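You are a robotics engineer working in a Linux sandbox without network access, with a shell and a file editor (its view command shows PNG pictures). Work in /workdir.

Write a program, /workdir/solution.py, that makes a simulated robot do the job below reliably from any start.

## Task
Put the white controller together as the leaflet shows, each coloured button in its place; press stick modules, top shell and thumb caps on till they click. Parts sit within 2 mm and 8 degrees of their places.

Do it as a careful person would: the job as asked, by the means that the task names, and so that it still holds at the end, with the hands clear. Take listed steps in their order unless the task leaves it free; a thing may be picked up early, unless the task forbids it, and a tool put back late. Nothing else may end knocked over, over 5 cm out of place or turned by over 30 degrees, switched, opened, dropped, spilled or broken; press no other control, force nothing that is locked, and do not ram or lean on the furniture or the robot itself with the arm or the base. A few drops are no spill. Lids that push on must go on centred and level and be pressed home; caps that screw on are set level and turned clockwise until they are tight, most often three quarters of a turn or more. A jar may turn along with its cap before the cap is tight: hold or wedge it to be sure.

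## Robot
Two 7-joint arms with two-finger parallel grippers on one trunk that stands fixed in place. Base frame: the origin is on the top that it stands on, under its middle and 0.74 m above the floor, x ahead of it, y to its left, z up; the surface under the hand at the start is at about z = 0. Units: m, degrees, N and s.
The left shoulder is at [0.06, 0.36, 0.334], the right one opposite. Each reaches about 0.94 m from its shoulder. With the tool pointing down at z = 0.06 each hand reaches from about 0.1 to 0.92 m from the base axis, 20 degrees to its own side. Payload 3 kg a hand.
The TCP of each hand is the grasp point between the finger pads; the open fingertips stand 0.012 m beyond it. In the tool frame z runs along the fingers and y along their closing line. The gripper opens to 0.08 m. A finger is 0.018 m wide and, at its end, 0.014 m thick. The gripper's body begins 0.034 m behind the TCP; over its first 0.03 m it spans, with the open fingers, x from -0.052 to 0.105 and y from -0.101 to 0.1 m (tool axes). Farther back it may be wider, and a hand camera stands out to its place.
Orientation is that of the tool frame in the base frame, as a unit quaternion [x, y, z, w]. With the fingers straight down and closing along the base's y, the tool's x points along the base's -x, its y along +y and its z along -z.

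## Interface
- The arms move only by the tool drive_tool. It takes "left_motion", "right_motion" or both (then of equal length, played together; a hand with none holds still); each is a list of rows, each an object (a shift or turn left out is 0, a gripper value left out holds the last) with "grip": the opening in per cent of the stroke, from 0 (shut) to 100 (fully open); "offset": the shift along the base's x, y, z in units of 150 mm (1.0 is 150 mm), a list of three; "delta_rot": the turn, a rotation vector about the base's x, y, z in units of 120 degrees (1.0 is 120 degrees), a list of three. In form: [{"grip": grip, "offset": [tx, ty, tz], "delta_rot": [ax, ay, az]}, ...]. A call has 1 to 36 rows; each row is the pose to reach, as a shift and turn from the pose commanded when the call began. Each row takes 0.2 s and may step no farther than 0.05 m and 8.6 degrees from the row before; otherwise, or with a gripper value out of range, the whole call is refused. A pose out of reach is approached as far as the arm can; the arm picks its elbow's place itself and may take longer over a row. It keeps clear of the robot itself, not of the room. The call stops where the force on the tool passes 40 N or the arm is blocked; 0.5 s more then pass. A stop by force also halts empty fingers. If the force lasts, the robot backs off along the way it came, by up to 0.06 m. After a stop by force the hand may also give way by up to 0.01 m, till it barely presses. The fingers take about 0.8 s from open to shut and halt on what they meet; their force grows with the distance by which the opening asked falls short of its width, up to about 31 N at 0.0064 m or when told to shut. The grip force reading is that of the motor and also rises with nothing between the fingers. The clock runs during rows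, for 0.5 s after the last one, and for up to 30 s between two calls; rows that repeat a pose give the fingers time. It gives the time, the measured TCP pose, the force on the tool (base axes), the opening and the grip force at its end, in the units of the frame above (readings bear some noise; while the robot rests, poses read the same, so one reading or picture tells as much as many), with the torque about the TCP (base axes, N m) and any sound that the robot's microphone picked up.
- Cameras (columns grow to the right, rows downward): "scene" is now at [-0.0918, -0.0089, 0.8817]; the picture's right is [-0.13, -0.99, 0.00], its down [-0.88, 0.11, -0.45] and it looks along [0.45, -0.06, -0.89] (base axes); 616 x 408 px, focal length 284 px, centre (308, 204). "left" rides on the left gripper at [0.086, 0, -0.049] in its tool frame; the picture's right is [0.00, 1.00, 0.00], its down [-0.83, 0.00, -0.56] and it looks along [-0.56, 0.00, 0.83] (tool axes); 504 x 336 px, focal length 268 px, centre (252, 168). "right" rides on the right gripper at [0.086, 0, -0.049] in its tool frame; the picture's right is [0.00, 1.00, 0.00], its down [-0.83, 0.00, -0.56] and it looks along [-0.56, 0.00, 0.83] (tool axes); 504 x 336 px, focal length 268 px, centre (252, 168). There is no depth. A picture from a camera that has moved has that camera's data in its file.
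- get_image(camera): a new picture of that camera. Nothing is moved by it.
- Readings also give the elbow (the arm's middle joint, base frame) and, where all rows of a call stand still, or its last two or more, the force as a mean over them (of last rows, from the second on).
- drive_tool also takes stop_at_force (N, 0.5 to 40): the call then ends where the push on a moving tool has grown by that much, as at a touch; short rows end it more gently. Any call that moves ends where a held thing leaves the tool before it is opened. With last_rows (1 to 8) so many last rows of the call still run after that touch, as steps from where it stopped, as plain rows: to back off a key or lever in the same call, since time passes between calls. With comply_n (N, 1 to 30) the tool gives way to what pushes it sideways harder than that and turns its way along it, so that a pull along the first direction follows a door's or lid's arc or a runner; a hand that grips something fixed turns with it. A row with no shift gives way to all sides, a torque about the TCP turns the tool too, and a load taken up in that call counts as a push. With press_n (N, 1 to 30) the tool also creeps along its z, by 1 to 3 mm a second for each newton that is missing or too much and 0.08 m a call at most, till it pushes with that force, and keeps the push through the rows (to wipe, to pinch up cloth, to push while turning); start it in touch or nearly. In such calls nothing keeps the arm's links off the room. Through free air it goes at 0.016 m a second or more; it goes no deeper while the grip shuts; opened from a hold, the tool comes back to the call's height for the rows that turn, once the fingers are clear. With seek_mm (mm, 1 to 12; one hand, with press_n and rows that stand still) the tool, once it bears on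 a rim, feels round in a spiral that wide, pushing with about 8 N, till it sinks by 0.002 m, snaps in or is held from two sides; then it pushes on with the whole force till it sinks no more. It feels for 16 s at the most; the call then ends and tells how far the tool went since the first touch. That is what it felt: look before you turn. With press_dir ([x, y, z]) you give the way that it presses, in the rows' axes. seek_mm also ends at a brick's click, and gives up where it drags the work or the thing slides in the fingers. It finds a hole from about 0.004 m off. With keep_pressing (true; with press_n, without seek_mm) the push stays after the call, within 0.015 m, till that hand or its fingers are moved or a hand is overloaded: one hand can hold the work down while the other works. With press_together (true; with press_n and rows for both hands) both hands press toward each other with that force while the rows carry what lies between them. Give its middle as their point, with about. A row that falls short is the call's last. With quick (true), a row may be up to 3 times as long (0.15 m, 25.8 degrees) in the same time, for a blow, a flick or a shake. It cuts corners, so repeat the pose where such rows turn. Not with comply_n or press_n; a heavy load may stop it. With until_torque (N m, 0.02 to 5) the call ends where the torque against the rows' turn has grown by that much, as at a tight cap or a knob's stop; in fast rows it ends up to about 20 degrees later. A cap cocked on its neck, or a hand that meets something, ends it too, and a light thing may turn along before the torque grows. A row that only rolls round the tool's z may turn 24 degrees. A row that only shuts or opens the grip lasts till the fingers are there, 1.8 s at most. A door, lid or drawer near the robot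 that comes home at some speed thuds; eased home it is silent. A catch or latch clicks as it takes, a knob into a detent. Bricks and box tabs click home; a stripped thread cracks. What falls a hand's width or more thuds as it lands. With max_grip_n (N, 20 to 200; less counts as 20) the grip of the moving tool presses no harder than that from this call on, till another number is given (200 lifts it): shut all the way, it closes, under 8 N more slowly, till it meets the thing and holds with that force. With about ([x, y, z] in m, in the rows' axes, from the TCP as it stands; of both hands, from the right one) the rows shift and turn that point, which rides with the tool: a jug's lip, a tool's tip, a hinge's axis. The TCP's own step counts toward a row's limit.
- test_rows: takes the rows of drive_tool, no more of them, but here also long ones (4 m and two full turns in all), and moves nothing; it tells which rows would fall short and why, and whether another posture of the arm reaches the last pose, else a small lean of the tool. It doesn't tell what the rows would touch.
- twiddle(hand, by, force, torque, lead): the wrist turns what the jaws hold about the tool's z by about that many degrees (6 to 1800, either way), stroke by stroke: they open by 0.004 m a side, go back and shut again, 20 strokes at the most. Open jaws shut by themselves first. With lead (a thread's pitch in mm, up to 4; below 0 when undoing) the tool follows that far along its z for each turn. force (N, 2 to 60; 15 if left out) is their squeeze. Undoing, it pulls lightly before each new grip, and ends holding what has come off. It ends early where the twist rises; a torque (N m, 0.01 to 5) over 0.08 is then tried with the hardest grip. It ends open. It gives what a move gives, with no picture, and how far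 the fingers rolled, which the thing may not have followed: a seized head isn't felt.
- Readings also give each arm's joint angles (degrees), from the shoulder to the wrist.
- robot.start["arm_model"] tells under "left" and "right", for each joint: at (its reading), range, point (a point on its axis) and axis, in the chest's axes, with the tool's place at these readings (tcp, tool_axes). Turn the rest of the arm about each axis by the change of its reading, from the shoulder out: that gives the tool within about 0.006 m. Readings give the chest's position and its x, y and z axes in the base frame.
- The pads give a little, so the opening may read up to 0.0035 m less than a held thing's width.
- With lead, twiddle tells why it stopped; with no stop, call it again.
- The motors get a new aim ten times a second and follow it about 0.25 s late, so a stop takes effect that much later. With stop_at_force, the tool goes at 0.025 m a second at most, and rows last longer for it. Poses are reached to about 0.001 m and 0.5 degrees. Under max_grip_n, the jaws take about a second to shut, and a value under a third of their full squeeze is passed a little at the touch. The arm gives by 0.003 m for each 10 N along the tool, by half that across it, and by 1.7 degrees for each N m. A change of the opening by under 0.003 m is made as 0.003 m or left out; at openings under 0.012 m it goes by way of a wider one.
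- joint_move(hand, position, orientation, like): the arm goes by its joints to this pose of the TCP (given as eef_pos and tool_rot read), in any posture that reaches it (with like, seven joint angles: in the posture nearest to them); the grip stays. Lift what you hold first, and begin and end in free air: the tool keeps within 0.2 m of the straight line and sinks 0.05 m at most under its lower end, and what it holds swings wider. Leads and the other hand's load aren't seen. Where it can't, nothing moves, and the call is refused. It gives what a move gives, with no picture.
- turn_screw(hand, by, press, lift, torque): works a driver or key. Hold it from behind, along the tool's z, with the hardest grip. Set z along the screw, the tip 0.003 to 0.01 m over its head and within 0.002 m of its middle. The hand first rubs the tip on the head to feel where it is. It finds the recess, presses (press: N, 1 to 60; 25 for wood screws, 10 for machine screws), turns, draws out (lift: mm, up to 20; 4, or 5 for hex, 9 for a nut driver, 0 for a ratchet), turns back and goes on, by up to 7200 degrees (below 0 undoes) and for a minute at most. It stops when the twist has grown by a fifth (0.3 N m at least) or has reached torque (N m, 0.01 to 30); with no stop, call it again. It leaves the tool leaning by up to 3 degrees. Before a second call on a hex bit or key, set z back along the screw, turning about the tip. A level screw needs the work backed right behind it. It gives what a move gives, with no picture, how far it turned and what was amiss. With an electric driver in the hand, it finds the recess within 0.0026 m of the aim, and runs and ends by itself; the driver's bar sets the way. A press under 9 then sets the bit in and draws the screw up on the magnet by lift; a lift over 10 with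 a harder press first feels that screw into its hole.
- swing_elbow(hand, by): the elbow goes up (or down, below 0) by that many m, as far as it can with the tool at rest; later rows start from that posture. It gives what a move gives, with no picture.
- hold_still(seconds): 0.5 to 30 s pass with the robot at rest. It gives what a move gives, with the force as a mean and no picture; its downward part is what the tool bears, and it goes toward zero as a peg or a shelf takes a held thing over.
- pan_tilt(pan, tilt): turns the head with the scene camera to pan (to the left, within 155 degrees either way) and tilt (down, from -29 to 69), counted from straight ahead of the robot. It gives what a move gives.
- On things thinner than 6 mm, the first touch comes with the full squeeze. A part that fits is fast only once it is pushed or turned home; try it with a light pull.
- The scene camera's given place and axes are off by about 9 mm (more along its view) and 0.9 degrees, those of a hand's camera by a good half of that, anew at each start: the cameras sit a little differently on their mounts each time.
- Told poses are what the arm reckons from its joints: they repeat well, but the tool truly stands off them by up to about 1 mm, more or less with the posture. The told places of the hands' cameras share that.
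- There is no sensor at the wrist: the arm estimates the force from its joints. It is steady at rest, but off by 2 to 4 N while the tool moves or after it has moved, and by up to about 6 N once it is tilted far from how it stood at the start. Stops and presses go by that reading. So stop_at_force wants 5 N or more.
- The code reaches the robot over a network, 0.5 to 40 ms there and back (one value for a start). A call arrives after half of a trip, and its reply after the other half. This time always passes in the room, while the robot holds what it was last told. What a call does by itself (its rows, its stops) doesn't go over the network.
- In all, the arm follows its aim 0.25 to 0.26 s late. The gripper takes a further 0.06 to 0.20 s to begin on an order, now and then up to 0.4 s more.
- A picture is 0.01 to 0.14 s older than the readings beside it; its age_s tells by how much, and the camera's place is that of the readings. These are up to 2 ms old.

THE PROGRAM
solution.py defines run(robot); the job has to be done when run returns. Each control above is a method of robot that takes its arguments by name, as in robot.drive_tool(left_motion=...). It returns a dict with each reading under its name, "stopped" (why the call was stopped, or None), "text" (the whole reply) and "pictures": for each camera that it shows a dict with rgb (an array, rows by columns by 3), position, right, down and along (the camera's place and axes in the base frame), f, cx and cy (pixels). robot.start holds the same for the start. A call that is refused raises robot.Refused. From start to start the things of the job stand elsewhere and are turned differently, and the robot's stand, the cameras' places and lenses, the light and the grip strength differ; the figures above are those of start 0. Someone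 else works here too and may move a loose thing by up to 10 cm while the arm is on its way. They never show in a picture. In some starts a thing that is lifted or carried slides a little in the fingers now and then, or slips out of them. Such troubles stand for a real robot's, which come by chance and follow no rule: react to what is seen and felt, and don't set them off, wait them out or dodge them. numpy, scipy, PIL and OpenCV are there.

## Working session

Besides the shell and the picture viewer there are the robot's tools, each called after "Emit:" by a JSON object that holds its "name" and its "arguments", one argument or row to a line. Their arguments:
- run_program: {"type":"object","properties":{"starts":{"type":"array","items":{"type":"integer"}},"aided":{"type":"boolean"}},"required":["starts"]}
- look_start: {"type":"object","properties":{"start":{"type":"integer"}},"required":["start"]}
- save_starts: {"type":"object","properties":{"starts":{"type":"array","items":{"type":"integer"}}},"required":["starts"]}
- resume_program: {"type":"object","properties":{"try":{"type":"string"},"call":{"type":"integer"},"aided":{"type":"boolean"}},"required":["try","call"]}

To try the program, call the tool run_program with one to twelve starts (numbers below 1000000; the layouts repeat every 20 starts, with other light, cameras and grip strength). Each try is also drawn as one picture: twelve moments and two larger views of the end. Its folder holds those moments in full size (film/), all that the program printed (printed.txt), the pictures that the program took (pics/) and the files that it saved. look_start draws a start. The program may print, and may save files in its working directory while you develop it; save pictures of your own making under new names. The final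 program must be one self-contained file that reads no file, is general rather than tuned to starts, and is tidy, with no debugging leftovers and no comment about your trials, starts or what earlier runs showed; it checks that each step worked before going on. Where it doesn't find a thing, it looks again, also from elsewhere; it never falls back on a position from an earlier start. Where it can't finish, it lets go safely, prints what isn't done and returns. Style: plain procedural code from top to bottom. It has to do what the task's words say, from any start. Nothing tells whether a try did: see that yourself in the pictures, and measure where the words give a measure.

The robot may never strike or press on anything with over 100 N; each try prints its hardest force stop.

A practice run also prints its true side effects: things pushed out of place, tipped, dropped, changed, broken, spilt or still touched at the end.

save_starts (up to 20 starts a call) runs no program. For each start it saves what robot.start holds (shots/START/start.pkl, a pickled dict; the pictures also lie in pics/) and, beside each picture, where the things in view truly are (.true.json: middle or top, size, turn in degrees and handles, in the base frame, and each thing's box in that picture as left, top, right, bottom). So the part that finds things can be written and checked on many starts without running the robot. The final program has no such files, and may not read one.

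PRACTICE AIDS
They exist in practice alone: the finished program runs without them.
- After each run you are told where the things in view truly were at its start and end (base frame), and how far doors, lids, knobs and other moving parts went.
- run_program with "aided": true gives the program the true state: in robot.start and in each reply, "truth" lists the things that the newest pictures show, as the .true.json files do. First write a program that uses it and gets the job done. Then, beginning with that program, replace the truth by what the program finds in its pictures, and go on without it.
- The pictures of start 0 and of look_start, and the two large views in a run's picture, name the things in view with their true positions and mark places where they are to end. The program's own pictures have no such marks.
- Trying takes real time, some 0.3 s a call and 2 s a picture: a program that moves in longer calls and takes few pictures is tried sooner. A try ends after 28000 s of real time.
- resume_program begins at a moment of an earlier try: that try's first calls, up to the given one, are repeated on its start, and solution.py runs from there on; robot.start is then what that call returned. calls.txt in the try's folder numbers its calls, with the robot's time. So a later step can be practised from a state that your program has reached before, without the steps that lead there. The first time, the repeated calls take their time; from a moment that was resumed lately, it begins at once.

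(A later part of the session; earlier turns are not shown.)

```bash
cd /workdir; cat src/f_plan.py
```

```text
# ---------------------------------------------------------------- room for the hand

def obstacles(*ignored):
    """Points on everything that the hand must keep off, apart from the floor."""
    clouds = [points_of(thing) for thing in state.things if thing not in (*ignored, state.load)]
    edge = np.array([(u, v, 0) for u in np.arange(-270, 271, 3) for v in (-130, 130)]
                    + [(u, v, 0) for v in np.arange(-130, 131, 3) for u in (-270, 270)]) + TRAY_MIDDLE
    pegs = [(*point, 7) for peg in ((-34.7, 34.6), (34.7, 34.6), (-76.2, 3), (76.2, 3), (0, -34.5)) for point in circle(4, *peg)[::4]]
    clouds += [apply(state.base, edge), apply(state.base, pegs)]
    if state.leaflet is not None:
        sheet = [(x, y, 3) for x in np.arange(-212, 213, 8) for y in np.arange(0, 310, 8)]
        sides = [(x, y, z) for x in (-212, 212) for y in np.arange(0, 310, 8) for z in range(-140, 0, 10)]
        clouds.append(apply(state.leaflet, sheet + sides))
    return np.vstack(clouds)


def blocks_with_load(gap):
    if state.load is None:
        return hand_blocks(gap)
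    points = apply(state.load.held, state.load.kind.shape.sparse)
    return np.vstack([hand_blocks(gap), [(points.min(0), points.max(0))]])


def room(tool, blocks, cloud):
    """The least distance of the blocks from the cloud and the robot's body, up to 20 mm; heights, being better known,
    count threefold."""
    def beyond(points):
        return np.maximum(blocks[:, None, 0] - points, points - blocks[:, None, 1])

    corners = apply(tool, corners_of(blocks))
    if (corners[:, 2] - floor_at(corners)).min() < 0.4 or abs(apply(inv(state.base), corners)[:, 0]).max() > 560:
        return -1.0
    body = apply(inv(tool), shoulder('left' if tool[1, 3] > 0 else 'right') - np.outer(range(0, 340, 10), (0, 0, 1)))
    from_body = norm(np.maximum(beyond(body), 0), axis=2).min() - BODY_RADIUS
    local = apply(inv(tool), cloud)
    outside = beyond(local[((local > blocks[:, 0].min(0) - 20) & (local < blocks[:, 1].max(0) + 20)).all(1)])
    distances = norm(np.maximum(outside, 0) * [1, 1, 3], axis=2) + np.minimum(outside.max(2), 0)
    return min(distances.min(initial=20.0), from_body)


def strain(hand, tool):
    """A cost that grows as the arm nears the limits of its joints or leaves the room over the table; infinite beyond."""
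    wrist, elbow, (_, _, _, bend, twist, fold, roll) = joints_for(hand, tool)
    spare = np.array([(25 + SIDE[hand] * (shoulder(hand) - elbow)[1]) / 1.5, bend - 30, 2 * (171 - bend), 95 - abs(twist),
                      fold + 26, 158 - abs(roll + 45), (wrist[2] - 100) / 2, 480 - abs(apply(inv(state.base), wrist)[0])])
    return 6 * np.exp(-spare / 12).sum() if spare.min() > 0 else np.inf


def posture_trouble(hand, angles):
    """A cost for an arm that is at its limits or near the table's ends, and for a right elbow that stands out toward
    the wall."""
    low, high = np.transpose(state.arms[hand]['range'])
    elbow, wrist = arm_at(hand, angles)[2][3:5]
    spare = min(*(angles - low), *(high - angles), angles[3] - 30, 480 - abs(apply(inv(state.base), wrist)[0]))
    return (spare < 2) + max(0, shoulder('right')[1] - elbow[1] - 22) / 10


def pose_cost(hand, tool, gap, cloud):
    """A cost for strain, for being near the cloud and for being like a pose that has failed before."""
    cost = strain(hand, tool)
    distance = room(tool, hand_blocks(gap), cloud) if cost < np.inf else 0
    if distance < 0.4:
        return np.inf
    changes = [inv(pose) @ tool for other, pose in state.failed if other == hand]
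    return cost + 10 / distance + 8 * sum(norm(change[:3, 3]) < 18 and norm(rotvec_of(change)) < 20 for change in changes)


def taking_cost(plan, cloud):
    """The cost of the plan's tool pose; infinite if the fingers, in closing, would catch something else."""
    cost = pose_cost(plan.hand, plan.tool, plan.gap, cloud)
    return cost if cost < np.inf and room(plan.tool, hand_blocks(plan.width + 1), cloud) > 0 else np.inf


def change_cost(hand, tool):
    """A small cost for changing hands or turning the tool."""
    return norm(rotvec_of(inv(state.aim[hand]) @ tool)) / 90 if hand == state.hand else 2.5


def cheapest(options, finish, slack=1.0):
    """Of options (cost, ...), the plan with the least cost; finish(...) gives the further cost and the plan."""
    least, best = np.inf, None
    for cost, *option in sorted(options, key=lambda option: option[0]):
        if cost + slack >= least:
            break
        further, plan = finish(*option)
        if cost + further < least:
            least, best = cost + further, plan
    return least, best


# ---------------------------------------------------------------- choosing grips

def seat_pose(seat):
    """Where the seat is; what carries it is taken to stand upright at its own seat's height."""
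    if seat.parent is None:
        return state.things[0].pose @ seat.pose
    carrier = seat.parent.filled.pose
    ideal = seat_pose(seat.parent)
    turn = wrap(yaw_of(carrier) - yaw_of(ideal), seat.parent.kind.period)
    return flat(*carrier[:2, 3], ideal[2, 3], yaw_of(ideal) + turn) @ seat.pose


def squared(thing, seat):
    """Of the turns with which the part fits its seat, the one nearest to how it lies."""
    return flat(0, 0, 0, round(yaw_of(inv(seat_pose(seat)) @ thing.pose) / thing.kind.period) * thing.kind.period)


def lies_in(thing, seat):
    """True if the part lies much as it should in the seat, though perhaps not all the way down."""
    off = inv(seat_pose(seat) @ squared(thing, seat)) @ thing.pose
    return norm(off[:2, 3]) < 3 and off[2, 3] < thing.kind.entry and tilt_of(off) < 10 and abs(yaw_of(off)) < 8


def carrier_of(seat):
    return seat.parent.filled if seat.parent else state.things[0]


def carried_by(carrier):
    """The part of the assembly and all that sits on it."""
    seats = [seat for seat in state.seats if seat.filled and carrier_of(seat) is carrier]
    return [carrier] + [thing for seat in seats for thing in carried_by(seat.filled)]


def hold_at(turn, offset, tip):
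    """The tool's pose in a part's frame for a grip from above."""
    return flat(0, 0, 0, turn - 90) @ tool_at((offset, 0, tip + 12), 0)


def plan_insertion(thing, seat):
    """A grip from above with which the part can be both taken and put in its seat, or None."""
    kind, cloud = thing.kind, obstacles(thing)
    if tilt_of(thing.pose) > kind.patch[2] / 2.5:
        return None
    level = flat(*thing.pose[:3, 3], yaw_of(thing.pose))
    options = []
    for hand, tip, offset in product(SIDE, kind.tips, kind.offsets):
        holds = [(turn, width, hold_at(turn, offset, tip)) for turn, width, _ in kind.grips]
        placings = {turn: pose_cost(hand, seat_pose(seat) @ hold, width + 5, cloud) for turn, width, hold in holds}
        for turn, width, hold in holds:
            placing, other = min((cost + abs(wrap(other + yaw_of(seat_pose(seat)) - turn - yaw_of(level))) / 300, other)
                                 for other, cost in placings.items() if (other - turn) % kind.period == 0)
            cost = placing + change_cost(hand, level @ hold) + kind.tips.index(tip) + 0.4 * (offset != kind.offsets[0])
            plan = dict(hand=hand, thing=thing, width=width, tool=level @ hold, held=inv(hold), turn=flat(0, 0, 0, other - turn))
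            options += [(cost + extra, Record(gap=width + play, **plan)) for play, extra in ((10, 0), (5, 1.5))]
    return cheapest(options, lambda plan: (taking_cost(plan, cloud), plan))[1]


def righting(kind, held):
    """The lean at which to put down a part so that it ends as upright as can be, how far it must then fall, and a cost."""
    pitch = np.degrees(np.arctan2(*(DOWN @ held)[[0, 2], 2]))
    choices = []
    for tilt in {*kind.tilts, *(-tilt for tilt in kind.tilts)}:
        final = np.clip(wrap(tilt - pitch), *LEANS)
        rest = abs(wrap(pitch + final - tilt))
        if rest < (10 if kind.shape.size[0] < 10 else 22):
            tool = tool_at((0, 0, 0), 0, final)
            fall = max(0, apply(tool @ held, kind.shape.sparse)[:, 2].min() - apply(tool, corners_of(hand_blocks(0)))[:, 2].min() + 0.8)
            choices.append((abs(tilt) / 3 + (rest / 11) ** 2 + fall ** 2 / 4 + (final / 45) ** 2, final, fall))
    return min(choices, default=(np.inf, 0.0, 0.0))


def rough_holds(thing):
    """Grips for a part in any pose, the tool leaning or not: cost, tool pose, the part's pose in the tool, width."""
    kind = thing.kind
    half, low, high = kind.patch
    patch = np.array([(x, 0, z) for x in np.linspace(-half, half, 1 + min(int(half), 6)) for z in np.linspace(low, high, 12)])
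    is_round = len(kind.grips) > 4
    for turn, width, place in [*kind.grips[::2 if is_round and tilt_of(thing.pose) < 7 else 1], *kind.spare]:
        grip = flat(0, 0, 0, turn - 90) @ flat(place, 0)
        square = thing.pose @ grip
        slope, yaw = np.degrees(np.arctan2(square[2, 1], norm(square[:2, 1]))), heading(square[:3, 1]) - 90
        if abs(slope) > (8 if is_round else 25):
            continue
        levelled = nudged(square, np.r_[0, 0, 0, apply(flat(0, 0, 0, yaw), (-slope, 0, 0))], patch.mean(0))
        centre, bottom = apply(levelled, patch.mean(0)), points_of(thing)[:, 2].min()
        faces = [apply(levelled, patch)] + [apply(square, patch + (0, side * width / 2, 0)) for side in (-1, 1)]
        for lean, along, lift in product((-32, -22, -11, 0, 13, 26, 39, 51), range(-14, 15, 2), (1.2, 3, 5.5, 8.8, 11.5)):
            height = bottom + lift + 12 * np.cos(np.radians(lean)) + 9 * abs(np.sin(np.radians(lean)))
            tool = flat(*centre[:2], height, yaw) @ tool_at((along, 0, 0), 0, lean)
            x, _, z = np.moveaxis(apply(inv(tool), faces), -1, 0)
            bite = ((abs(x) < 8.3) & (z < 11.3) & (z > -7)).mean(1).min()
            if bite > 0.2:
                held = inv(tool) @ levelled @ inv(grip)
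                cost = 1.2 / bite + abs(slope) / 8 + (lean / 45) ** 2 + abs(place) / 4 + righting(kind, held)[0]
                yield cost, tool, held, width, lean


def free_spots(thing):
    """Places on the tray for putting a part down, each with a cost for being crowded or far; and what is in the way."""
    spots = apply(state.base, [(u, v, 0) for u in range(-240, 241, 20) for v in range(-100, 111, 20)])
    cloud = obstacles(thing)
    clutter = cKDTree(cloud[(cloud[:, 2] > state.base[2, 3] + 1) & (cloud[:, 2] < 80), :2])
    half = thing.kind.shape.size[:2].min() / 2
    free = clutter.query(spots[:, :2])[0] - half
    inside = (TRAY_SIZE[:2] / 2 - abs(apply(inv(state.base), spots) - TRAY_MIDDLE)[:, :2]).min(1) - half
    costs = 90 / np.clip(free, 1, 70) + norm(spots - middle_of(thing), axis=1) / 200
    return [(cost, spot) for cost, spot, ok in zip(costs, spots, (free > 10) & (inside > 14)) if ok], clutter


def plan_put_down(hand, thing, held, gap, places, cloud):
    """The cost and the tool pose for putting a held part down at a free place; if it is to lie, where it can be raised.
    A large part is turned toward the way it is to go in."""
    def finish(tool, spot):
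        points = apply(tool @ held, np.vstack([shape.inside, shape.sparse[::4]]))
        free = clutter.query(points[:, :2])[0].min()
        if free < 8 or floor_at(points).min() < state.base[2, 3]:
            return np.inf, tool
        cost = pose_cost(hand, frame((0, 0, 0.5)) @ tool, gap, cloud) + max(0, 2 - free / 10)
        if cost < np.inf and tilt_of(tool @ held) > 45:
            cost += min(pose_cost(other, tool_at(spot + (0, 0, 18), heading((tool @ held)[:3, 2]) + flip, lean), gap + 15, cloud)
                        for other in SIDE for flip, lean in zip((180, 0), LEANS))
        return cost, tool

    shape, (spots, clutter), options = thing.kind.shape, places, []
    _, lean, fall = righting(thing.kind, held)
    for yaw in range(0, 360, 30):
        tool = tool_at((0, 0, 0), yaw, lean)
        points = apply(tool @ held, shape.sparse)
        foot = np.r_[points.mean(0)[:2], points[:, 2].min() - fall]
        askew = abs(yaw_of(inv(state.base) @ tool @ held)) / 40 if shape.radius > 40 else 0
        options += [(cost + askew, frame(spot - foot) @ tool, spot) for cost, spot in spots]
    return cheapest(options, finish)


def plan_move(thing, *ignored):
    """A grip with which the part can be taken and put down at a free place, upright if that can be done, or None."""
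    cloud, places, put_downs = obstacles(thing, *ignored), free_spots(thing), {}

    def finish(plan, key):
        cost = taking_cost(plan, cloud)
        if cost < np.inf and key not in put_downs:
            put_downs[key] = plan_put_down(plan.hand, thing, plan.held, plan.gap, places, cloud)[0]
        return cost + put_downs.get(key, np.inf) - 4, plan

    options, arms = [], {}
    for cost, tool, held, width, lean in rough_holds(thing):
        for hand in SIDE if cost < np.inf else ():
            key = hand, lean, round(yaw_of(tool @ DOWN))
            if key not in arms:
                arms[key] = strain(hand, tool) < np.inf and change_cost(hand, tool) + 4
            options += [(cost + arms[key] + extra, Record(hand=hand, thing=thing, width=width, gap=width + play, tool=tool,
                                                         held=held, turn=None), key)
                        for play, extra in ((10, 0), (5, 1.5)) if arms[key]]
    return cheapest(options, finish)[1]


def plan_drag(thing):
    """The hand, the tool pose with its shut fingertips on the part and the shift that draws it toward free room; or None."""
    points, middle, cloud, clutter = points_of(thing), middle_of(thing), obstacles(thing), free_spots(thing)[1]
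    way = max(circle(28), key=lambda way: np.minimum(clutter.query(points[:, :2] + way)[0], 15).mean())
    top = points[norm((points - middle)[:, :2], axis=1) < 17, 2].max(initial=middle[2])
    tools = [(aside, tool_at((*middle[:2] + aside * unit(way), top + 12), yaw)) for aside in (0, 5, 10) for yaw in range(0, 360, 30)]
    options = [(aside / 2 + change_cost(hand, tool), hand, tool) for hand in SIDE for aside, tool in tools]
    return cheapest(options, lambda hand, tool: (
        pose_cost(hand, tool, 0, cloud) + pose_cost(hand, flat(*way) @ tool, 0, cloud), (hand, tool, way)))[1]


def wanted_for(seat):
    """The loose parts that fit the seat, the one looked at last or else the nearest first."""
    things = [thing for thing in state.things if not thing.seated and thing.kind is seat.kind]
    return sorted(things, key=lambda thing: norm(middle_of(thing) - seat_pose(seat)[:3, 3]) * (thing is not state.inspected))


def choose_plan(seat):
    """What to do next for the seat: put a part in, move one to where that can be done, or move its neighbour away.
    A part that lies on the assembly is moved off it before all else."""
    for thing in filter(is_stray, wanted_for(seat)):
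        return plan_move(thing) or plan_insertion(thing, seat)
    for thing in wanted_for(seat):
        plan = plan_insertion(thing, seat) or plan_move(thing)
        if plan:
            return plan
    for thing in wanted_for(seat):
        others = [other for other in state.things if not other.seated and other is not thing]
        neighbours = sorted(others, key=lambda other: norm(middle_of(other) - middle_of(thing)))[:3]
        for other, ignored in [(other, [other]) for other in neighbours] + [(other, neighbours) for other in neighbours]:
            plan = plan_move(thing, *ignored) and plan_move(other)
            if plan:
                return plan
    return None
```

```bash
cd /workdir; sed -n 1,290p src/g_act.py
```

```text
# ---------------------------------------------------------------- travelling and looking

def raised(hand, pose, height):
    lowest = apply(pose, corners_of(blocks_with_load(opening(hand))))[:, 2].min()
    return frame((0, 0, max(0, height - lowest))) @ pose


def at_ease(hand, pose):
    """An upright tool pose near this one, well within reach and well away from the leaflet."""
    numbers = tool_numbers(hand, pose)
    local = apply(inv(state.base), numbers[:3])
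    span = (apply(state.base, (local[0], min(local[1], 50), 0)) - shoulder(hand))[:2]
    position = np.r_[shoulder(hand)[:2] + unit(span) * np.clip(norm(span), 420, 680), 130]
    middle = easy_yaw(hand, position)
    return tool_at(position, np.clip(numbers[6], middle - 135, middle + 135))


def ways_to(hand, goal):
    """Ways up, across and down to the goal: a cost, the poses, and the leg that is gone by the joints, if any."""
    start = state.aim[hand]
    height = 8 + max([points_of(thing)[:, 2].max() for thing in state.things if thing is not state.load] + [35])
    by_joints = 1.0 if state.load else -1.5 if max(start[2, 3], goal[2, 3]) > HIGH else 0.5
    crossings = ((0, None), (50, None), (35, 2), (80, 2), (130, 2))
    ends = [[pose, at_ease(hand, pose)] if pose[2, 3] < HIGH else [pose] for pose in (start, goal)]
    for first, last, (rise, leg) in product(*ends, crossings):
        cost = rise / 100 + 0.35 * (first is not start) + 0.35 * (last is not goal) + (by_joints if leg else 0)
        yield cost, [start] + [raised(hand, pose, height + rise) for pose in (start, first, last, goal)] + [goal], leg


def way_trouble(hand, way, leg, blocks, cloud):
    """A cost for coming near things or the arm's limits on the way, and for an elbow that has strayed at its end."""
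    angles, trouble = np.array(state.reading[hand + '_joint angles']), 0.0
    for k, (first, last) in enumerate(zip(way, way[1:])):
        if k == leg:
            end = follow(hand, joints_for(hand, last)[2], last)
            postures = np.linspace(angles, end, 3 + int(abs(end - angles).max() / 6))[1:]
            poses = [arm_at(hand, posture)[0] for posture in postures]
        else:
            poses = [] if np.allclose(first, last, atol=0.01) else way_between(hand, first, last, 25)
            postures = list(accumulate(poses, partial(follow, hand), initial=angles))[1:]
        for angles, pose in zip(postures, poses):
            trouble += posture_trouble(hand, angles)
            if 0 < k < 4:
                trouble += 3 * max(0, 1 - room(pose, blocks, cloud) / (15 if k == leg else 6))
    return trouble + max(0, abs(angles[2]) - 15) / 10


def glide(hand, way, grip):
    """Go through the poses, pausing at each. True if the tool got to the last one."""
    poses = []
    for first, last in zip([state.aim[hand]] + way, way):
        if not np.allclose(first, last, atol=0.01):
            poses += way_between(hand, first, last, 25 if state.load else 40) + [last]
    return drive(hand, poses + way[-1:], grip)


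def travel(hand, goal, grip=None):
    """Go to the goal by the clearest way. True if the tool got there."""
    cloud, blocks = obstacles(), blocks_with_load(max(opening(hand), grip or 0))
    cost, (way, leg) = cheapest(ways_to(hand, goal), lambda *way: (way_trouble(hand, *way, blocks, cloud), way), 0.1)
    log('  way %.1f' % cost, 'joints' if leg else 'rows', [round(pose[2, 3]) for pose in way], 'j3 %.0f' % state.reading[hand + '_joint angles'][2])  #dev
    clear = not leg or glide(hand, way[1:leg + 1], grip) and (swing(hand, way[leg + 1]) or not state.reading.get('stopped'))
    arrived = clear and glide(hand, way[leg + 1 if leg else 1:], grip)
    if not arrived and (not state.load or holding(hand)):
        state.failed.append((hand, goal))
    return arrived


def park(hand):
    travel(hand, tool_at((500, 420, 420) if hand == 'left' else (640, -270, 420), -45 * SIDE[hand]), 80)


def use(hand):
    if state.hand != hand:
        park(state.hand)
    state.hand = hand


def look(hand, target, yaw, lean, distance):
    use(hand)
    travel(hand, viewing_pose(target, yaw, lean, distance), 80)
    return photo(hand)


def two_views(hand, pose, lift, grip=None):
    """Pictures from beside and above the tool pose and from straight above it; None if the hand did not get there."""
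    near, cloud, gap = frame((0, 0, lift)) @ pose, obstacles(), max(opening(hand), grip or 0)
    steps = apply(flat(0, 0, 0, tool_numbers(hand, pose)[6]),
                  [(40, 0, 28), (15, 35, 28), (15, -35, 28), (-15, 30, 28), (-15, -30, 28), (0, 0, 40)])
    limit = max(8, pose_cost(hand, near, 0, cloud) + 2)
    far = min((frame(step) @ near for step in steps), key=lambda far: max(pose_cost(hand, far, gap, cloud), limit))
    if travel(hand, far, grip):
        first = photo(hand)
        if move(hand, frame((0, 0, 28)) @ near, near, step=15, rest=2):
            return [first, photo(hand)]
    if not state.load or holding(hand):
        state.failed.append((hand, pose))
    return None


def survey(variant):
    """Pictures of the whole table from above; each variant takes them from other places."""
    x, y = ((350, 0), (300, 60), (410, -60), (290, -30))[variant % 4]
    rows = {'right': (-320, -190, -60), 'left': (210, 70)}
    state.robot.tag = 'survey'  #dev
    return [look(hand, (max(x, 350 if abs(row) > 300 else 0), row + y, 7), -90 * SIDE[hand], 30, 270)
            for hand in sorted(SIDE, key=lambda hand: hand != state.hand) for row in rows[hand]]


def close_views():
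    """Pictures of the assembly from three sides."""
    state.robot.tag = 'close'  #dev
    target = apply(state.things[0].pose, (0, -13, 15))
    return [look(state.hand, target, -yaw * SIDE[state.hand], lean, 160) for yaw, lean in ((0, 0), (90, 30), (170, 0))]


def open_seats():
    return [seat for seat in state.seats if not seat.filled]


def find_loose_parts(views, close=()):
    """Find all the parts that are still to be put in; if the one wanted next is not on the table, it may have fallen
    onto the assembly, which the close views show."""
    wanted = [seat.kind for seat in open_seats()]
    state.things, state.inspected = [thing for thing in state.things if thing.seated], None
    found = find_parts(views, wanted, state.things)
    sure = [thing for thing in found if thing.kind is wanted[0] and thing.score > 0.45]
    if close and len(sure) < wanted.count(wanted[0]):
        for some, least in ((close, 0.3), (close[:2], 0.38), (close[1:], 0.38)):
            stray = find_stray(wanted[0], some)
            log('  stray', stray.kind.name, middle_of(stray), 'tilt %.0f score %.2f' % (tilt_of(stray.pose), stray.score))  #dev
            if stray.score > least:
                found = [thing for thing in found if thing.kind is not stray.kind or thing in sure] + [stray]
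                break
    for thing in found:
        state.things.append(Record(kind=thing.kind, pose=thing.pose, seated=False, checked=False))
        log('  found', thing.kind.name, middle_of(thing), 'tilt %.0f score %.2f' % (tilt_of(thing.pose), thing.score))  #dev


def inspect(plan):
    """Look closely at the part that the plan is to take. False if it is not there."""
    hand, thing, shape = plan.hand, plan.thing, plan.thing.kind.shape
    use(hand)
    state.inspected = None
    tips, heights = apply(plan.tool, corners_of(hand_blocks(plan.gap)))[:, 2].min(), points_of(thing)[:, 2]
    state.robot.tag = 'pick'  #dev
    views = two_views(hand, plan.tool, heights.max() + max(0, state.base[2, 3] - heights.min()) + 8 - tips, plan.gap)
    if not views:
        return True
    if is_stray(thing):
        seen = match_anyhow(thing.kind, views, middle_of(thing), 6, [thing.pose])
    else:
        seen = match_at(thing.kind, views, middle_of(thing), 12, 1.0 if shape.radius < 40 else 2.0, [thing.pose])
    log('  seen', thing.kind.name, middle_of(seen), 'moved', middle_of(seen) - middle_of(thing), 'tilt %.1f yaw %.0f score %.2f' % (tilt_of(seen.pose), yaw_of(seen.pose), seen.score))  #dev
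    if seen.score < 0.27:
        state.refuted.append(thing)
        return False
    thing.pose, state.inspected = seen.pose, thing
    if tilt_of(seen.pose) < 0.1:
        pose = fit_pose(shape, views, seen.pose, [1, 1, 1.2, 0, 0, 8], SLOWLY)[0]
        thing.pose = with_true_turn(thing.kind, views, flat(*pose[:2, 3], seen.pose[2, 3], yaw_of(pose)))
    return True


# ---------------------------------------------------------------- keeping track of the assembly

def cover_of(thing):
    """What may hide a part of the assembly."""
    return [other for other in state.things if (other.seated or other is state.load) and other is not thing]


def fit_seated(thing, views, pose, spread, reaches=(3, 2, 1.5)):
    return fit_pose(thing.kind.shape, views, pose, spread, reaches, cover_of(thing))


def blend(thing, pose, gain, along):
    """Take the thing that part of the way to a measured pose, and those others along with it."""
    change = gain * np.r_[(pose - thing.pose)[:2, 3], 0, 0, 0, wrap(yaw_of(pose) - yaw_of(thing.pose))]
    change = nudged(thing.pose, change) @ inv(thing.pose)
    for other in along:
        other.pose = change @ other.pose


def follow_assembly(views, radius):
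    """Measure where the assembly is, looking for it within the radius. Gives its outer shell's pose as seen, or None."""
    seated = [thing for thing in state.things if thing.seated]
    shell = [thing for thing in seated if thing.kind.name.endswith('shell')][-1]
    tries = [nudged(shell.pose, [0, 0, z, 0, 0, yaw]) for z in (-0.7, 0.7) for yaw in np.linspace(-1, 1, 11) * radius / 3]
    guesses = scan(shell.kind.shape, views, tries, radius, 1 + radius / 60, 300, cover_of(shell))[:3]
    fits = [fit_seated(shell, views, start, [1.5, 1.5, 1, 0, 0, 1]) for start in [shell.pose] + [pose for _, pose in guesses]]
    pose, match = max(fits, key=lambda fit: fit[1] * (1.15 if fit is fits[0] else 1))
    log('  assembly %.2f' % match, (pose - shell.pose)[:3, 3], '%.2f' % (yaw_of(pose) - yaw_of(shell.pose)))  #dev
    if match < 0.3:
        return None
    blend(shell, pose, 1 if norm((pose - shell.pose)[:2, 3]) > 1.5 else 0.6, seated)
    return pose


def realign(seat, views):
    """Measure where the seat is. Gives how far from the place so reckoned it shows, or None if it is not seen."""
    carrier, pose = carrier_of(seat), follow_assembly(views, 12)
    if seat.kind.name == 'cap':
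        return None if pose is None else np.zeros(3)
    if seat.parent:
        pose, match = fit_seated(carrier, views, carrier.pose, [1.5, 1.5, 1, 0, 0, 0.7])
        log('  carrier', carrier.kind.name, '%.2f' % match, (pose - carrier.pose)[:3, 3], '%.2f' % (yaw_of(pose) - yaw_of(carrier.pose)))  #dev
        if match < 0.22:
            return None
        blend(carrier, pose, 0.45, carried_by(carrier))
    return None if pose is None else (pose - carrier.pose)[:3, 3]


# ---------------------------------------------------------------- handling

def settle(hand, goal, tolerance=0.4):
    """Take up what the arm is short of the goal."""
    for share in (1, 0.7, 0.7):
        miss = goal[:3, 3] - tool_pose(hand)[:3, 3]
        if norm(miss[:2]) < tolerance and abs(miss[2]) < 0.8 or not shift(hand, *np.clip(miss * share, -2, 2), stop_at_force=8):
            break


def squeeze_for(width):
    return width - 8 if width > 18 else 0.0


def holding(hand):
    return opening(hand) > squeeze_for(state.load.width) + 1.5


def let_go(hand, gap):
    drive(hand, [state.aim[hand]] * 2, gap)
    state.load = None
    shift(hand, z=12, step=4)


def reach_down(plan):
    """Bring the open fingers down beside the part, beside a thin one until they touch the floor. True if they are there."""
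    hand, tool = plan.hand, plan.tool
    elsewhere = norm(rotvec_of(inv(state.aim[hand]) @ tool)) > 8 or norm((state.aim[hand] - tool)[:2, 3]) > 4
    if elsewhere and not travel(hand, frame((0, 0, 30)) @ tool, plan.gap):
        return False
    move(hand, frame((0, 0, state.aim[hand][2, 3] - tool[2, 3])) @ tool, grip=plan.gap, rest=1)
    if move(hand, frame((0, 0, 5)) @ tool, step=5, stop_at_force=8):
        settle(hand, frame((0, 0, 5)) @ tool, 0.6)
        shift(hand, z=-6.5 if plan.thing.kind.patch[2] < 4 else -5, step=1.7, stop_at_force=8)
    return norm((tool_pose(hand) - tool)[:3, 3]) < 2.7


def fit_held(views, held, spread, reaches):
    """The share of edges matched and the pose in the tool of the part in the hand."""
    def placed(values, view):
        return inv(state.mount[view.camera]) @ nudged(held, values, shape.middle)

    shape = state.load.kind.shape
    values, match = fit_edges(shape, views, placed, spread, reaches)
    return match, nudged(held, values, shape.middle)


def grasp(plan):
    """Take the part, see how it shows between the fingers and lift it a little. True if it is in the hand."""
    hand, thing = plan.hand, plan.thing
    state.inspected = None
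    if reach_down(plan):
        miss = (inv(plan.tool) @ tool_pose(hand))[:3, 3]
        if not drive(hand, [state.aim[hand]] * 2, squeeze_for(plan.width)):
            shift(hand, z=0.7, grip=squeeze_for(plan.width), rest=3)
        state.load, thing.width, thing.held = thing, plan.width, frame(-miss * [1, 0, 1]) @ plan.held
        if holding(hand) and opening(hand) < plan.width + 1:
            state.robot.tag = 'grasp'  #dev
            views = [photo(hand)]
            thing.match, thing.shown = max((fit_held(views, flat(x, 0) @ thing.held, [1, 0.5, 0.1, 0.3, 0.3, 1], (4, 3, 2, 1.5))
                                            for x in (0, -1.5, 1.5)), key=lambda fit: fit[0])
            log('  taken %.2f' % thing.match, (thing.shown - thing.held)[:3, 3], 'gap %.1f' % opening(hand))  #dev
            if thing.match > 0.35 and norm((thing.shown - thing.held)[:3, 3]) > 3:
                thing.held = thing.shown
            shift(hand, z=10, step=4)
            state.misses = 0
            return True
    log('  GRASP FAILED', (tool_pose(hand) - plan.tool)[:3, 3], opening(hand))  #dev
    state.failed.append((hand, plan.tool))
    state.misses += 1
    let_go(hand, plan.gap)
    return False


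def sits_firm(views):
    """True if the part shows in the fingers as it did before; otherwise its new place there is estimated."""
    thing = state.load
    match, shown = fit_held(views, thing.shown, [0.7, 0.5, 0.1, 0.3, 0.3, 1], (3, 2, 1.5))
```

```bash
cd /workdir; sed -n 291,520p src/g_act.py; cat src/h_job.py
```

```text
    log('  held %.2f' % match, (shown - thing.shown)[:3, 3], rotvec_of(shown @ inv(thing.shown)))  #dev
    if match > 0.6 * thing.match and norm((shown - thing.shown)[:3, 3]) < 1.1:
        return True
    starts = [nudged(thing.shown, [x, 0, z, 0, pitch, 0]) for x, z, pitch in product((-3, 0, 3), (0, 3, 6), (-12, 0, 12))]
    thing.match, shown = max((fit_held(views, start, [2, 0.5, 1, 1, 6, 1], (6, 4, 3, 2, 1.5)) for start in starts),
                             key=lambda fit: fit[0])
    log('  SLID %.2f' % thing.match, (shown - thing.shown)[:3, 3], rotvec_of(shown @ inv(thing.shown)))  #dev
    if thing.match > 0.25:
        thing.held = thing.shown = shown
    return False


def put_down(hand):
    """Stand the held part at a free place, or else where it came from."""
    thing = state.load
    for _ in range(3):
        tool = plan_put_down(hand, thing, thing.held, thing.width + 8, free_spots(thing), obstacles())[1]
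        tool = thing.pose @ inv(thing.held) if tool is None else tool
        log('  put down', tool_numbers(hand, tool), 'tilt', tilt_of(tool @ thing.held))  #dev
        state.robot.tag = 'put'  #dev
        if travel(hand, frame((0, 0, 12)) @ tool) and sits_firm([photo(hand)]) or not holding(hand):
            break
    kept = holding(hand)
    if kept:
        points = apply(state.aim[hand], np.vstack([apply(thing.held, thing.kind.shape.sparse), corners_of(hand_blocks(0))]))
        shift(hand, z=(floor_at(points) - points[:, 2]).max() + 0.2, step=2, stop_at_force=7)
    thing.pose = tool_pose(hand) @ thing.held
    if tilt_of(thing.pose) < 25:
        thing.pose = flat(*thing.pose[:2, 3], floor_at(thing.pose[:3, 3]), yaw_of(thing.pose))
    let_go(hand, thing.width + 8)
    shift(hand, z=15)
    return kept


def drag(thing):
    """Draw a part that cannot be gripped where it lies a little way, under the shut fingertips."""
    stroke = plan_drag(thing)
    if not stroke:
        return
    hand, tool, way = stroke
    use(hand)
    log('  DRAG', tool_numbers(hand, tool), way)  #dev
    if travel(hand, frame((0, 0, 12)) @ tool, 0):
        shift(hand, z=-20, step=2, stop_at_force=6)
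        shift(hand, *way, step=2, press_n=6)
        state.aim[hand] = tool_pose(hand)
        shift(hand, z=25, step=8)


def press(hand, forces):
    """Push down, harder each time, until there is a click."""
    for force in forces:
        if not state.clicked:
            shift(hand, z=-3 - force / 3, step=1, stop_at_force=force)


def push_in(hand, seat, goal):
    """Lower the held part into its seat, feeling for the way in if it meets a rim. True if it went down."""
    def height():
        return tool_pose(hand)[2, 3] - goal[2, 3]

    kind = seat.kind
    shift(hand, z=-height() - 3, step=0.8, stop_at_force=8)
    say(hand, 'touch', goal)  #dev
    if kind.seeks and height() > seat.proud + kind.clicks / 2 and holding(hand):
        drive(hand, [state.aim[hand]] * 2, press_n=9, seek_mm=3)
        state.aim[hand] = tool_pose(hand)
        log('  SEEK', (tool_pose(hand) - goal)[:3, 3])  #dev
        if norm((tool_pose(hand) - goal)[:2, 3]) > 3.2:
            return False
    if kind.clicks and height() < seat.proud + 0.5 and holding(hand):
        press(hand, (18, 26))
    return kind.clicks and state.clicked or height() < seat.proud - kind.clicks / 2


def insert(plan, seat):
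    """Put the held part in its seat and let go. False if it is still in the hand or was lost."""
    hand, thing, kind = plan.hand, plan.thing, plan.thing.kind
    state.robot.tag = 'hover'  #dev
    views = two_views(hand, seat_pose(seat) @ plan.turn @ inv(thing.held), kind.entry + 12)
    if not views or not holding(hand) or kind.shape.radius < 40 and realign(seat, views) is None:
        return False
    goal = seat_pose(seat) @ plan.turn @ inv(thing.held)
    if room(frame((0, 0, 1)) @ goal, hand_blocks(plan.width), obstacles()) < -1:
        return False
    goal = frame(getattr(state, 'inject', lambda: (0, 0, 0))()) @ goal  #dev
    state.clicked = False
    for nudge in [(0, 0)] * 2 + list(circle(1.3)[[0, 20, 7, 27, 13, 33]]):
        if not holding(hand) or not sits_firm(views):
            return False
        above = frame((*nudge, kind.entry + 1.5)) @ goal
        move(hand, above, step=6, stop_at_force=8)
        settle(hand, above)
        say(hand, 'above', above)  #dev
        if push_in(hand, seat, goal):
            thing.pose = seat_pose(seat) @ plan.turn
            let_go(hand, plan.width + 5)
            return True
        shift(hand, z=goal[2, 3] + kind.entry + 3 - state.aim[hand][2, 3], step=3, rest=2)
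        state.robot.tag = 'retry'  #dev
        views = [photo(hand)]
    return False


def check_seated(hand, thing, seat, tool):
    """Look at the part in its seat and note its pose. Gives that pose in the seat's frame, or None if it is not seen."""
    state.robot.tag = 'check'  #dev
    views = two_views(hand, tool, max(0, points_of(thing)[:, 2].max() + 20 - tool[2, 3]), 60)
    if not views:
        return None
    bias = None if thing.kind.name == 'top shell' else realign(seat, views)
    put = seat_pose(seat) @ squared(thing, seat)
    home = frame((0, 0, 0) if bias is None else bias) @ put
    fits = [fit_seated(thing, views, frame((0, 0, z)) @ home, [1.5, 1.5, 1.5, 4, 4, 8], SLOWLY) for z in (0, 2.5)]
    pose, match = fits[fits[1][1] > 1.25 * fits[0][1]]
    off = inv(home) @ with_true_turn(thing.kind, views, pose)
    log('  CHECK', thing.kind.name, '%.2f' % match, off[:3, 3], rotvec_of(off), state.clicked, '%.2f %.2f' % (fits[0][1], fits[1][1]))  #dev
    thing.pose = put @ off
    return off if match > (0.22 if thing.kind.name.endswith(' button') else 0.3) else None


def press_home(hand, thing, seat, tool):
    """Push a part that is in place but has not clicked with the closed fingertips."""
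    top = thing.kind.shape.points[:, 2].max()
    for x, y in seat.press_at:
        above = tool_at(apply(thing.pose, (x, y, top + 24)), tool_numbers(hand, tool)[6])
        if not state.clicked and travel(hand, above, 0):
            shift(hand, z=-16, step=2, stop_at_force=8)
            press(hand, (24, 33))
            shift(hand, z=12, step=4)


def confirm(hand, thing, seat, tool):
    """True if the part that was put in has clicked or is seen to sit right; one yet to click is pressed home first."""
    put, clicks = squared(thing, seat), seat.kind.clicks
    off = None if clicks and state.clicked else check_seated(hand, thing, seat, tool)
    if off is not None and clicks and norm(off[:2, 3]) < 2.5:
        press_home(hand, thing, seat, tool)
        off = None if state.clicked else check_seated(hand, thing, seat, tool)
    if clicks and state.clicked:
        thing.pose = seat_pose(seat) @ put
        return True
    if off is None or norm(off[:2, 3]) > 2.5 or off[2, 3] > (0.8 if clicks else 2) or tilt_of(off) > 7.5:
        return False
    if seat.kind.period > 15 and abs(yaw_of(off)) > 5.5:
        return False
    thing.pose = seat_pose(seat) @ put @ flat(*off[:2, 3] / 2, 0, yaw_of(off) / 2)
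    return True


def carry_out(plan, seat):
    """Take the part and put it in its seat or down elsewhere. False if something went otherwise than planned."""
    hand, thing, stray = plan.hand, plan.thing, is_stray(plan.thing)
    if not grasp(plan):
        return False
    if plan.turn is not None and not stray and insert(plan, seat):
        if confirm(hand, thing, seat, thing.pose @ inv(thing.held)):
            thing.seated, seat.filled = True, thing
        return True
    if holding(hand):
        return put_down(hand) and plan.turn is None and not stray
    log('  LOST')  #dev
    thing.pose = tool_pose(hand) @ thing.held
    let_go(hand, plan.gap)
    return False


def all_in_place(views):
    """True if the parts that lie loose and open to view still show in their seats; the seats of others count as open."""
    uncovered = [seat for seat in state.seats if seat.filled and seat.kind.name != 'battery' and not seat.kind.clicks
                 and len(carried_by(seat.filled)) == 1 and open_seats()[0].kind.name != 'cap']
    for seat in uncovered:
        thing = seat.filled
        pose, match = fit_seated(thing, views, thing.pose, [1, 1, 1, 4, 4, 2])
        log('  in place', thing.kind.name, '%.2f %.2f' % (match, colour_match(thing.kind, views, pose)), (pose - thing.pose)[:3, 3], '%.1f' % tilt_of(pose))  #dev
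        if match < 0.32 or norm((pose - thing.pose)[:3, 3]) > 3 or tilt_of(pose) > 10:
            thing.seated, seat.filled = False, None
    return all(seat.filled for seat in uncovered)


def look_again(variant):
    """Look the whole table over, and the assembly closely."""
    views = survey(variant)
    follow_assembly(views, 100)
    close = close_views()
    realign(open_seats()[0], close)
    find_loose_parts(views, close)
    loose = [thing for thing in state.things if not thing.seated]
    if len(loose) == len(open_seats()) and not any(map(is_stray, loose)) and not all_in_place(close):
        find_loose_parts(views, close)


def take_step(seat):
    """Do the next thing that helps to fill the seat. False after a mishap."""
    if seat.steps == 0: log('STEP', seat.kind.name, 't=%.0f' % state.reading['t'])  #dev
    if seat.kind.name == 'top shell' and seat.steps == 0:
        views = close_views()
        realign(seat, views)
        return all_in_place(views)
    for thing in wanted_for(seat):
        if not thing.checked and lies_in(thing, seat):
            log('  LIES IN')  #dev
            tools = [seat_pose(seat) @ hold_at(turn, 0, seat.kind.tips[0]) for turn, _, _ in seat.kind.grips]
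            state.clicked, thing.checked = False, True
            if confirm(state.hand, thing, seat, min(tools, key=partial(strain, state.hand))):
                thing.seated, seat.filled = True, thing
            return True
    plan = choose_plan(seat)
    if plan: log('  plan', plan.thing.kind.name, plan.hand, 'direct' if plan.turn is not None else 'move', tool_numbers(plan.hand, plan.tool), plan.gap)  #dev
    if not plan: log('  NO PLAN')  #dev
    if plan and state.misses < 3:
        return carry_out(plan, seat) if state.inspected is plan.thing and plan.hand == state.hand else inspect(plan)
    state.misses += 2
    if state.misses >= 3 and wanted_for(seat):
        state.misses = 1
        drag(plan.thing if plan else wanted_for(seat)[0])
    return False


def assemble():
    """Fill the seats in their order; after each mishap, look everything over again."""
    while open_seats():
        seat = open_seats()[0]
        if not take_step(seat):
            seat.mishaps += 1
            look_again(seat.mishaps)
        seat.steps += 1
        if not seat.filled and (seat.mishaps > 10 or seat.steps > 50):
            raise Stuck('the ' + seat.kind.name + ' could not be put in')
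# ---------------------------------------------------------------- the job

def make_seats(buttons):
    """The seats in the order of the leaflet, each given in the frame of the part that carries it."""
    seats = []

    def add(name, x, y, z, on=None, proud=1.6, press_at=((0, 0),)):
        seats.append(Record(kind=state.kinds[name], pose=flat(x, y, z), parent=on, proud=proud, press_at=press_at,
                            filled=None, steps=0, mishaps=0))
        return seats[-1]

    add('battery', 0, -3, 2.9)
    add('motor', -58.5, -48, 2.9)
    add('motor', 58.5, -48, 2.9)
    board = add('board', 0, 0, 12.1, proud=2.5)
    modules = [add('module', x, -13, 3.4, board, proud=1.9) for x in (-15, 15)]
    add('direction pad', -42, 4, 3.4, board)
    pad = add('button pad', 42, 4, 3.4, board)
    for kind, (x, y) in zip(buttons, ((-12.5, 0), (0, 12.5), (12.5, 0), (0, -12.5))):
        add(kind.name, x, y, 2, pad, proud=2.2)
    add('top shell', 0, 0, 13.3, proud=3.3, press_at=((0, 14), (-58, -14), (60, -18)))
    for module in modules:
        add('cap', 0, 0, 15.4, module, proud=4.2)
    return seats


def calibrate(hand):
    """Find how the hand's camera sits; gives the lower shell's pose as measured by that."""
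    shell = state.things[0]
    for distance in (170, 200):
        state.robot.tag = 'cal'  #dev
        views = [look(hand, apply(shell.pose, (0, -13, 8)), -yaw * SIDE[hand], lean, distance)
                 for yaw, lean in ((-30, 0), (10, 30), (90, 0), (135, 30), (180, 0))]
        pose, match = fit_mount(hand, shell.kind.shape, views, shell.pose)
        log('cal', hand, pose[:3, 3], yaw_of(pose), match)  #dev
        if match > 0.3:
            return flat(*pose[:3, 3], yaw_of(pose))
    raise Stuck('the lower shell could not be measured')


def read_leaflet():
    """Find the leaflet, and read from it where each button goes."""
    for distance in (400, 340, 460):
        state.robot.tag = 'leaflet'  #dev
        views = [look('left', apply(state.base, (0, 255, 170)), yaw, -25, distance) for yaw in (-25, 5)]
        leaflet, match = find_leaflet(views)
        log('leaflet', leaflet[:3, 3], match)  #dev
        if match > 0.3:
            state.leaflet = leaflet
            buttons = read_buttons(views + [look('left', apply(leaflet, (129.5, 64.5, 0)), -15, -5, 220)])
            if buttons:
                return buttons
    raise Stuck('the leaflet could not be read')


def look_over():
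    """Find the lower shell, the leaflet and the parts."""
    for hand in SIDE:
        shift(hand, z=max(0, 330 - state.aim[hand][2, 3]))
    park('left')
    for variant in range(4):
        views = survey(variant)
        by_hand = [[view for view in views if view.camera == hand] for hand in SIDE]
        for own in by_hand:
            balance_white(own)
        shells = [thing for own in by_hand for thing in find_parts(own, [state.kinds['lower shell']], [])]
        log('shells', [(thing.pose[:3, 3], yaw_of(thing.pose), thing.score) for thing in shells])  #dev
        if shells:
            break
    else:
        raise Stuck('the lower shell was not found')
    shell = Record(kind=shells[0].kind, pose=max(shells, key=lambda thing: thing.score).pose, seated=True)
    state.base, state.things = shell.pose, [shell]
    state.base = shell.pose = calibrate('left')
    state.seats = make_seats(read_leaflet())
    change = inv(shell.pose) @ calibrate('right')
    share = 0.5 if norm(change[:3, 3]) < 2.5 else 1
    state.base = shell.pose = shell.pose @ flat(*share * change[:3, 3], share * yaw_of(change))
    for own in by_hand:
        balance_white(own)
    find_loose_parts(views)


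def run(robot):
    robot = Recorder(robot)  #dev
    state.robot, state.reading, state.kinds = robot, robot.start, make_kinds()
    state.arms = robot.start['arm_model']
    state.aim = {hand: tool_pose(hand) for hand in SIDE}
    state.base = flat(340, 0, 7, -90)
    try:
        look_over()
        assemble()
    except (Stuck, robot.Refused) as reason:
        left = ', '.join(seat.kind.name for seat in open_seats()) or 'everything'
        print('Not finished:', reason, '- still to be put in:', left)
        log('STUCK', reason)  #dev
    finally:  #dev
        robot.dump()  #dev
    with suppress(robot.Refused):
        if state.load:
            put_down(state.hand)
        park(state.hand)
```

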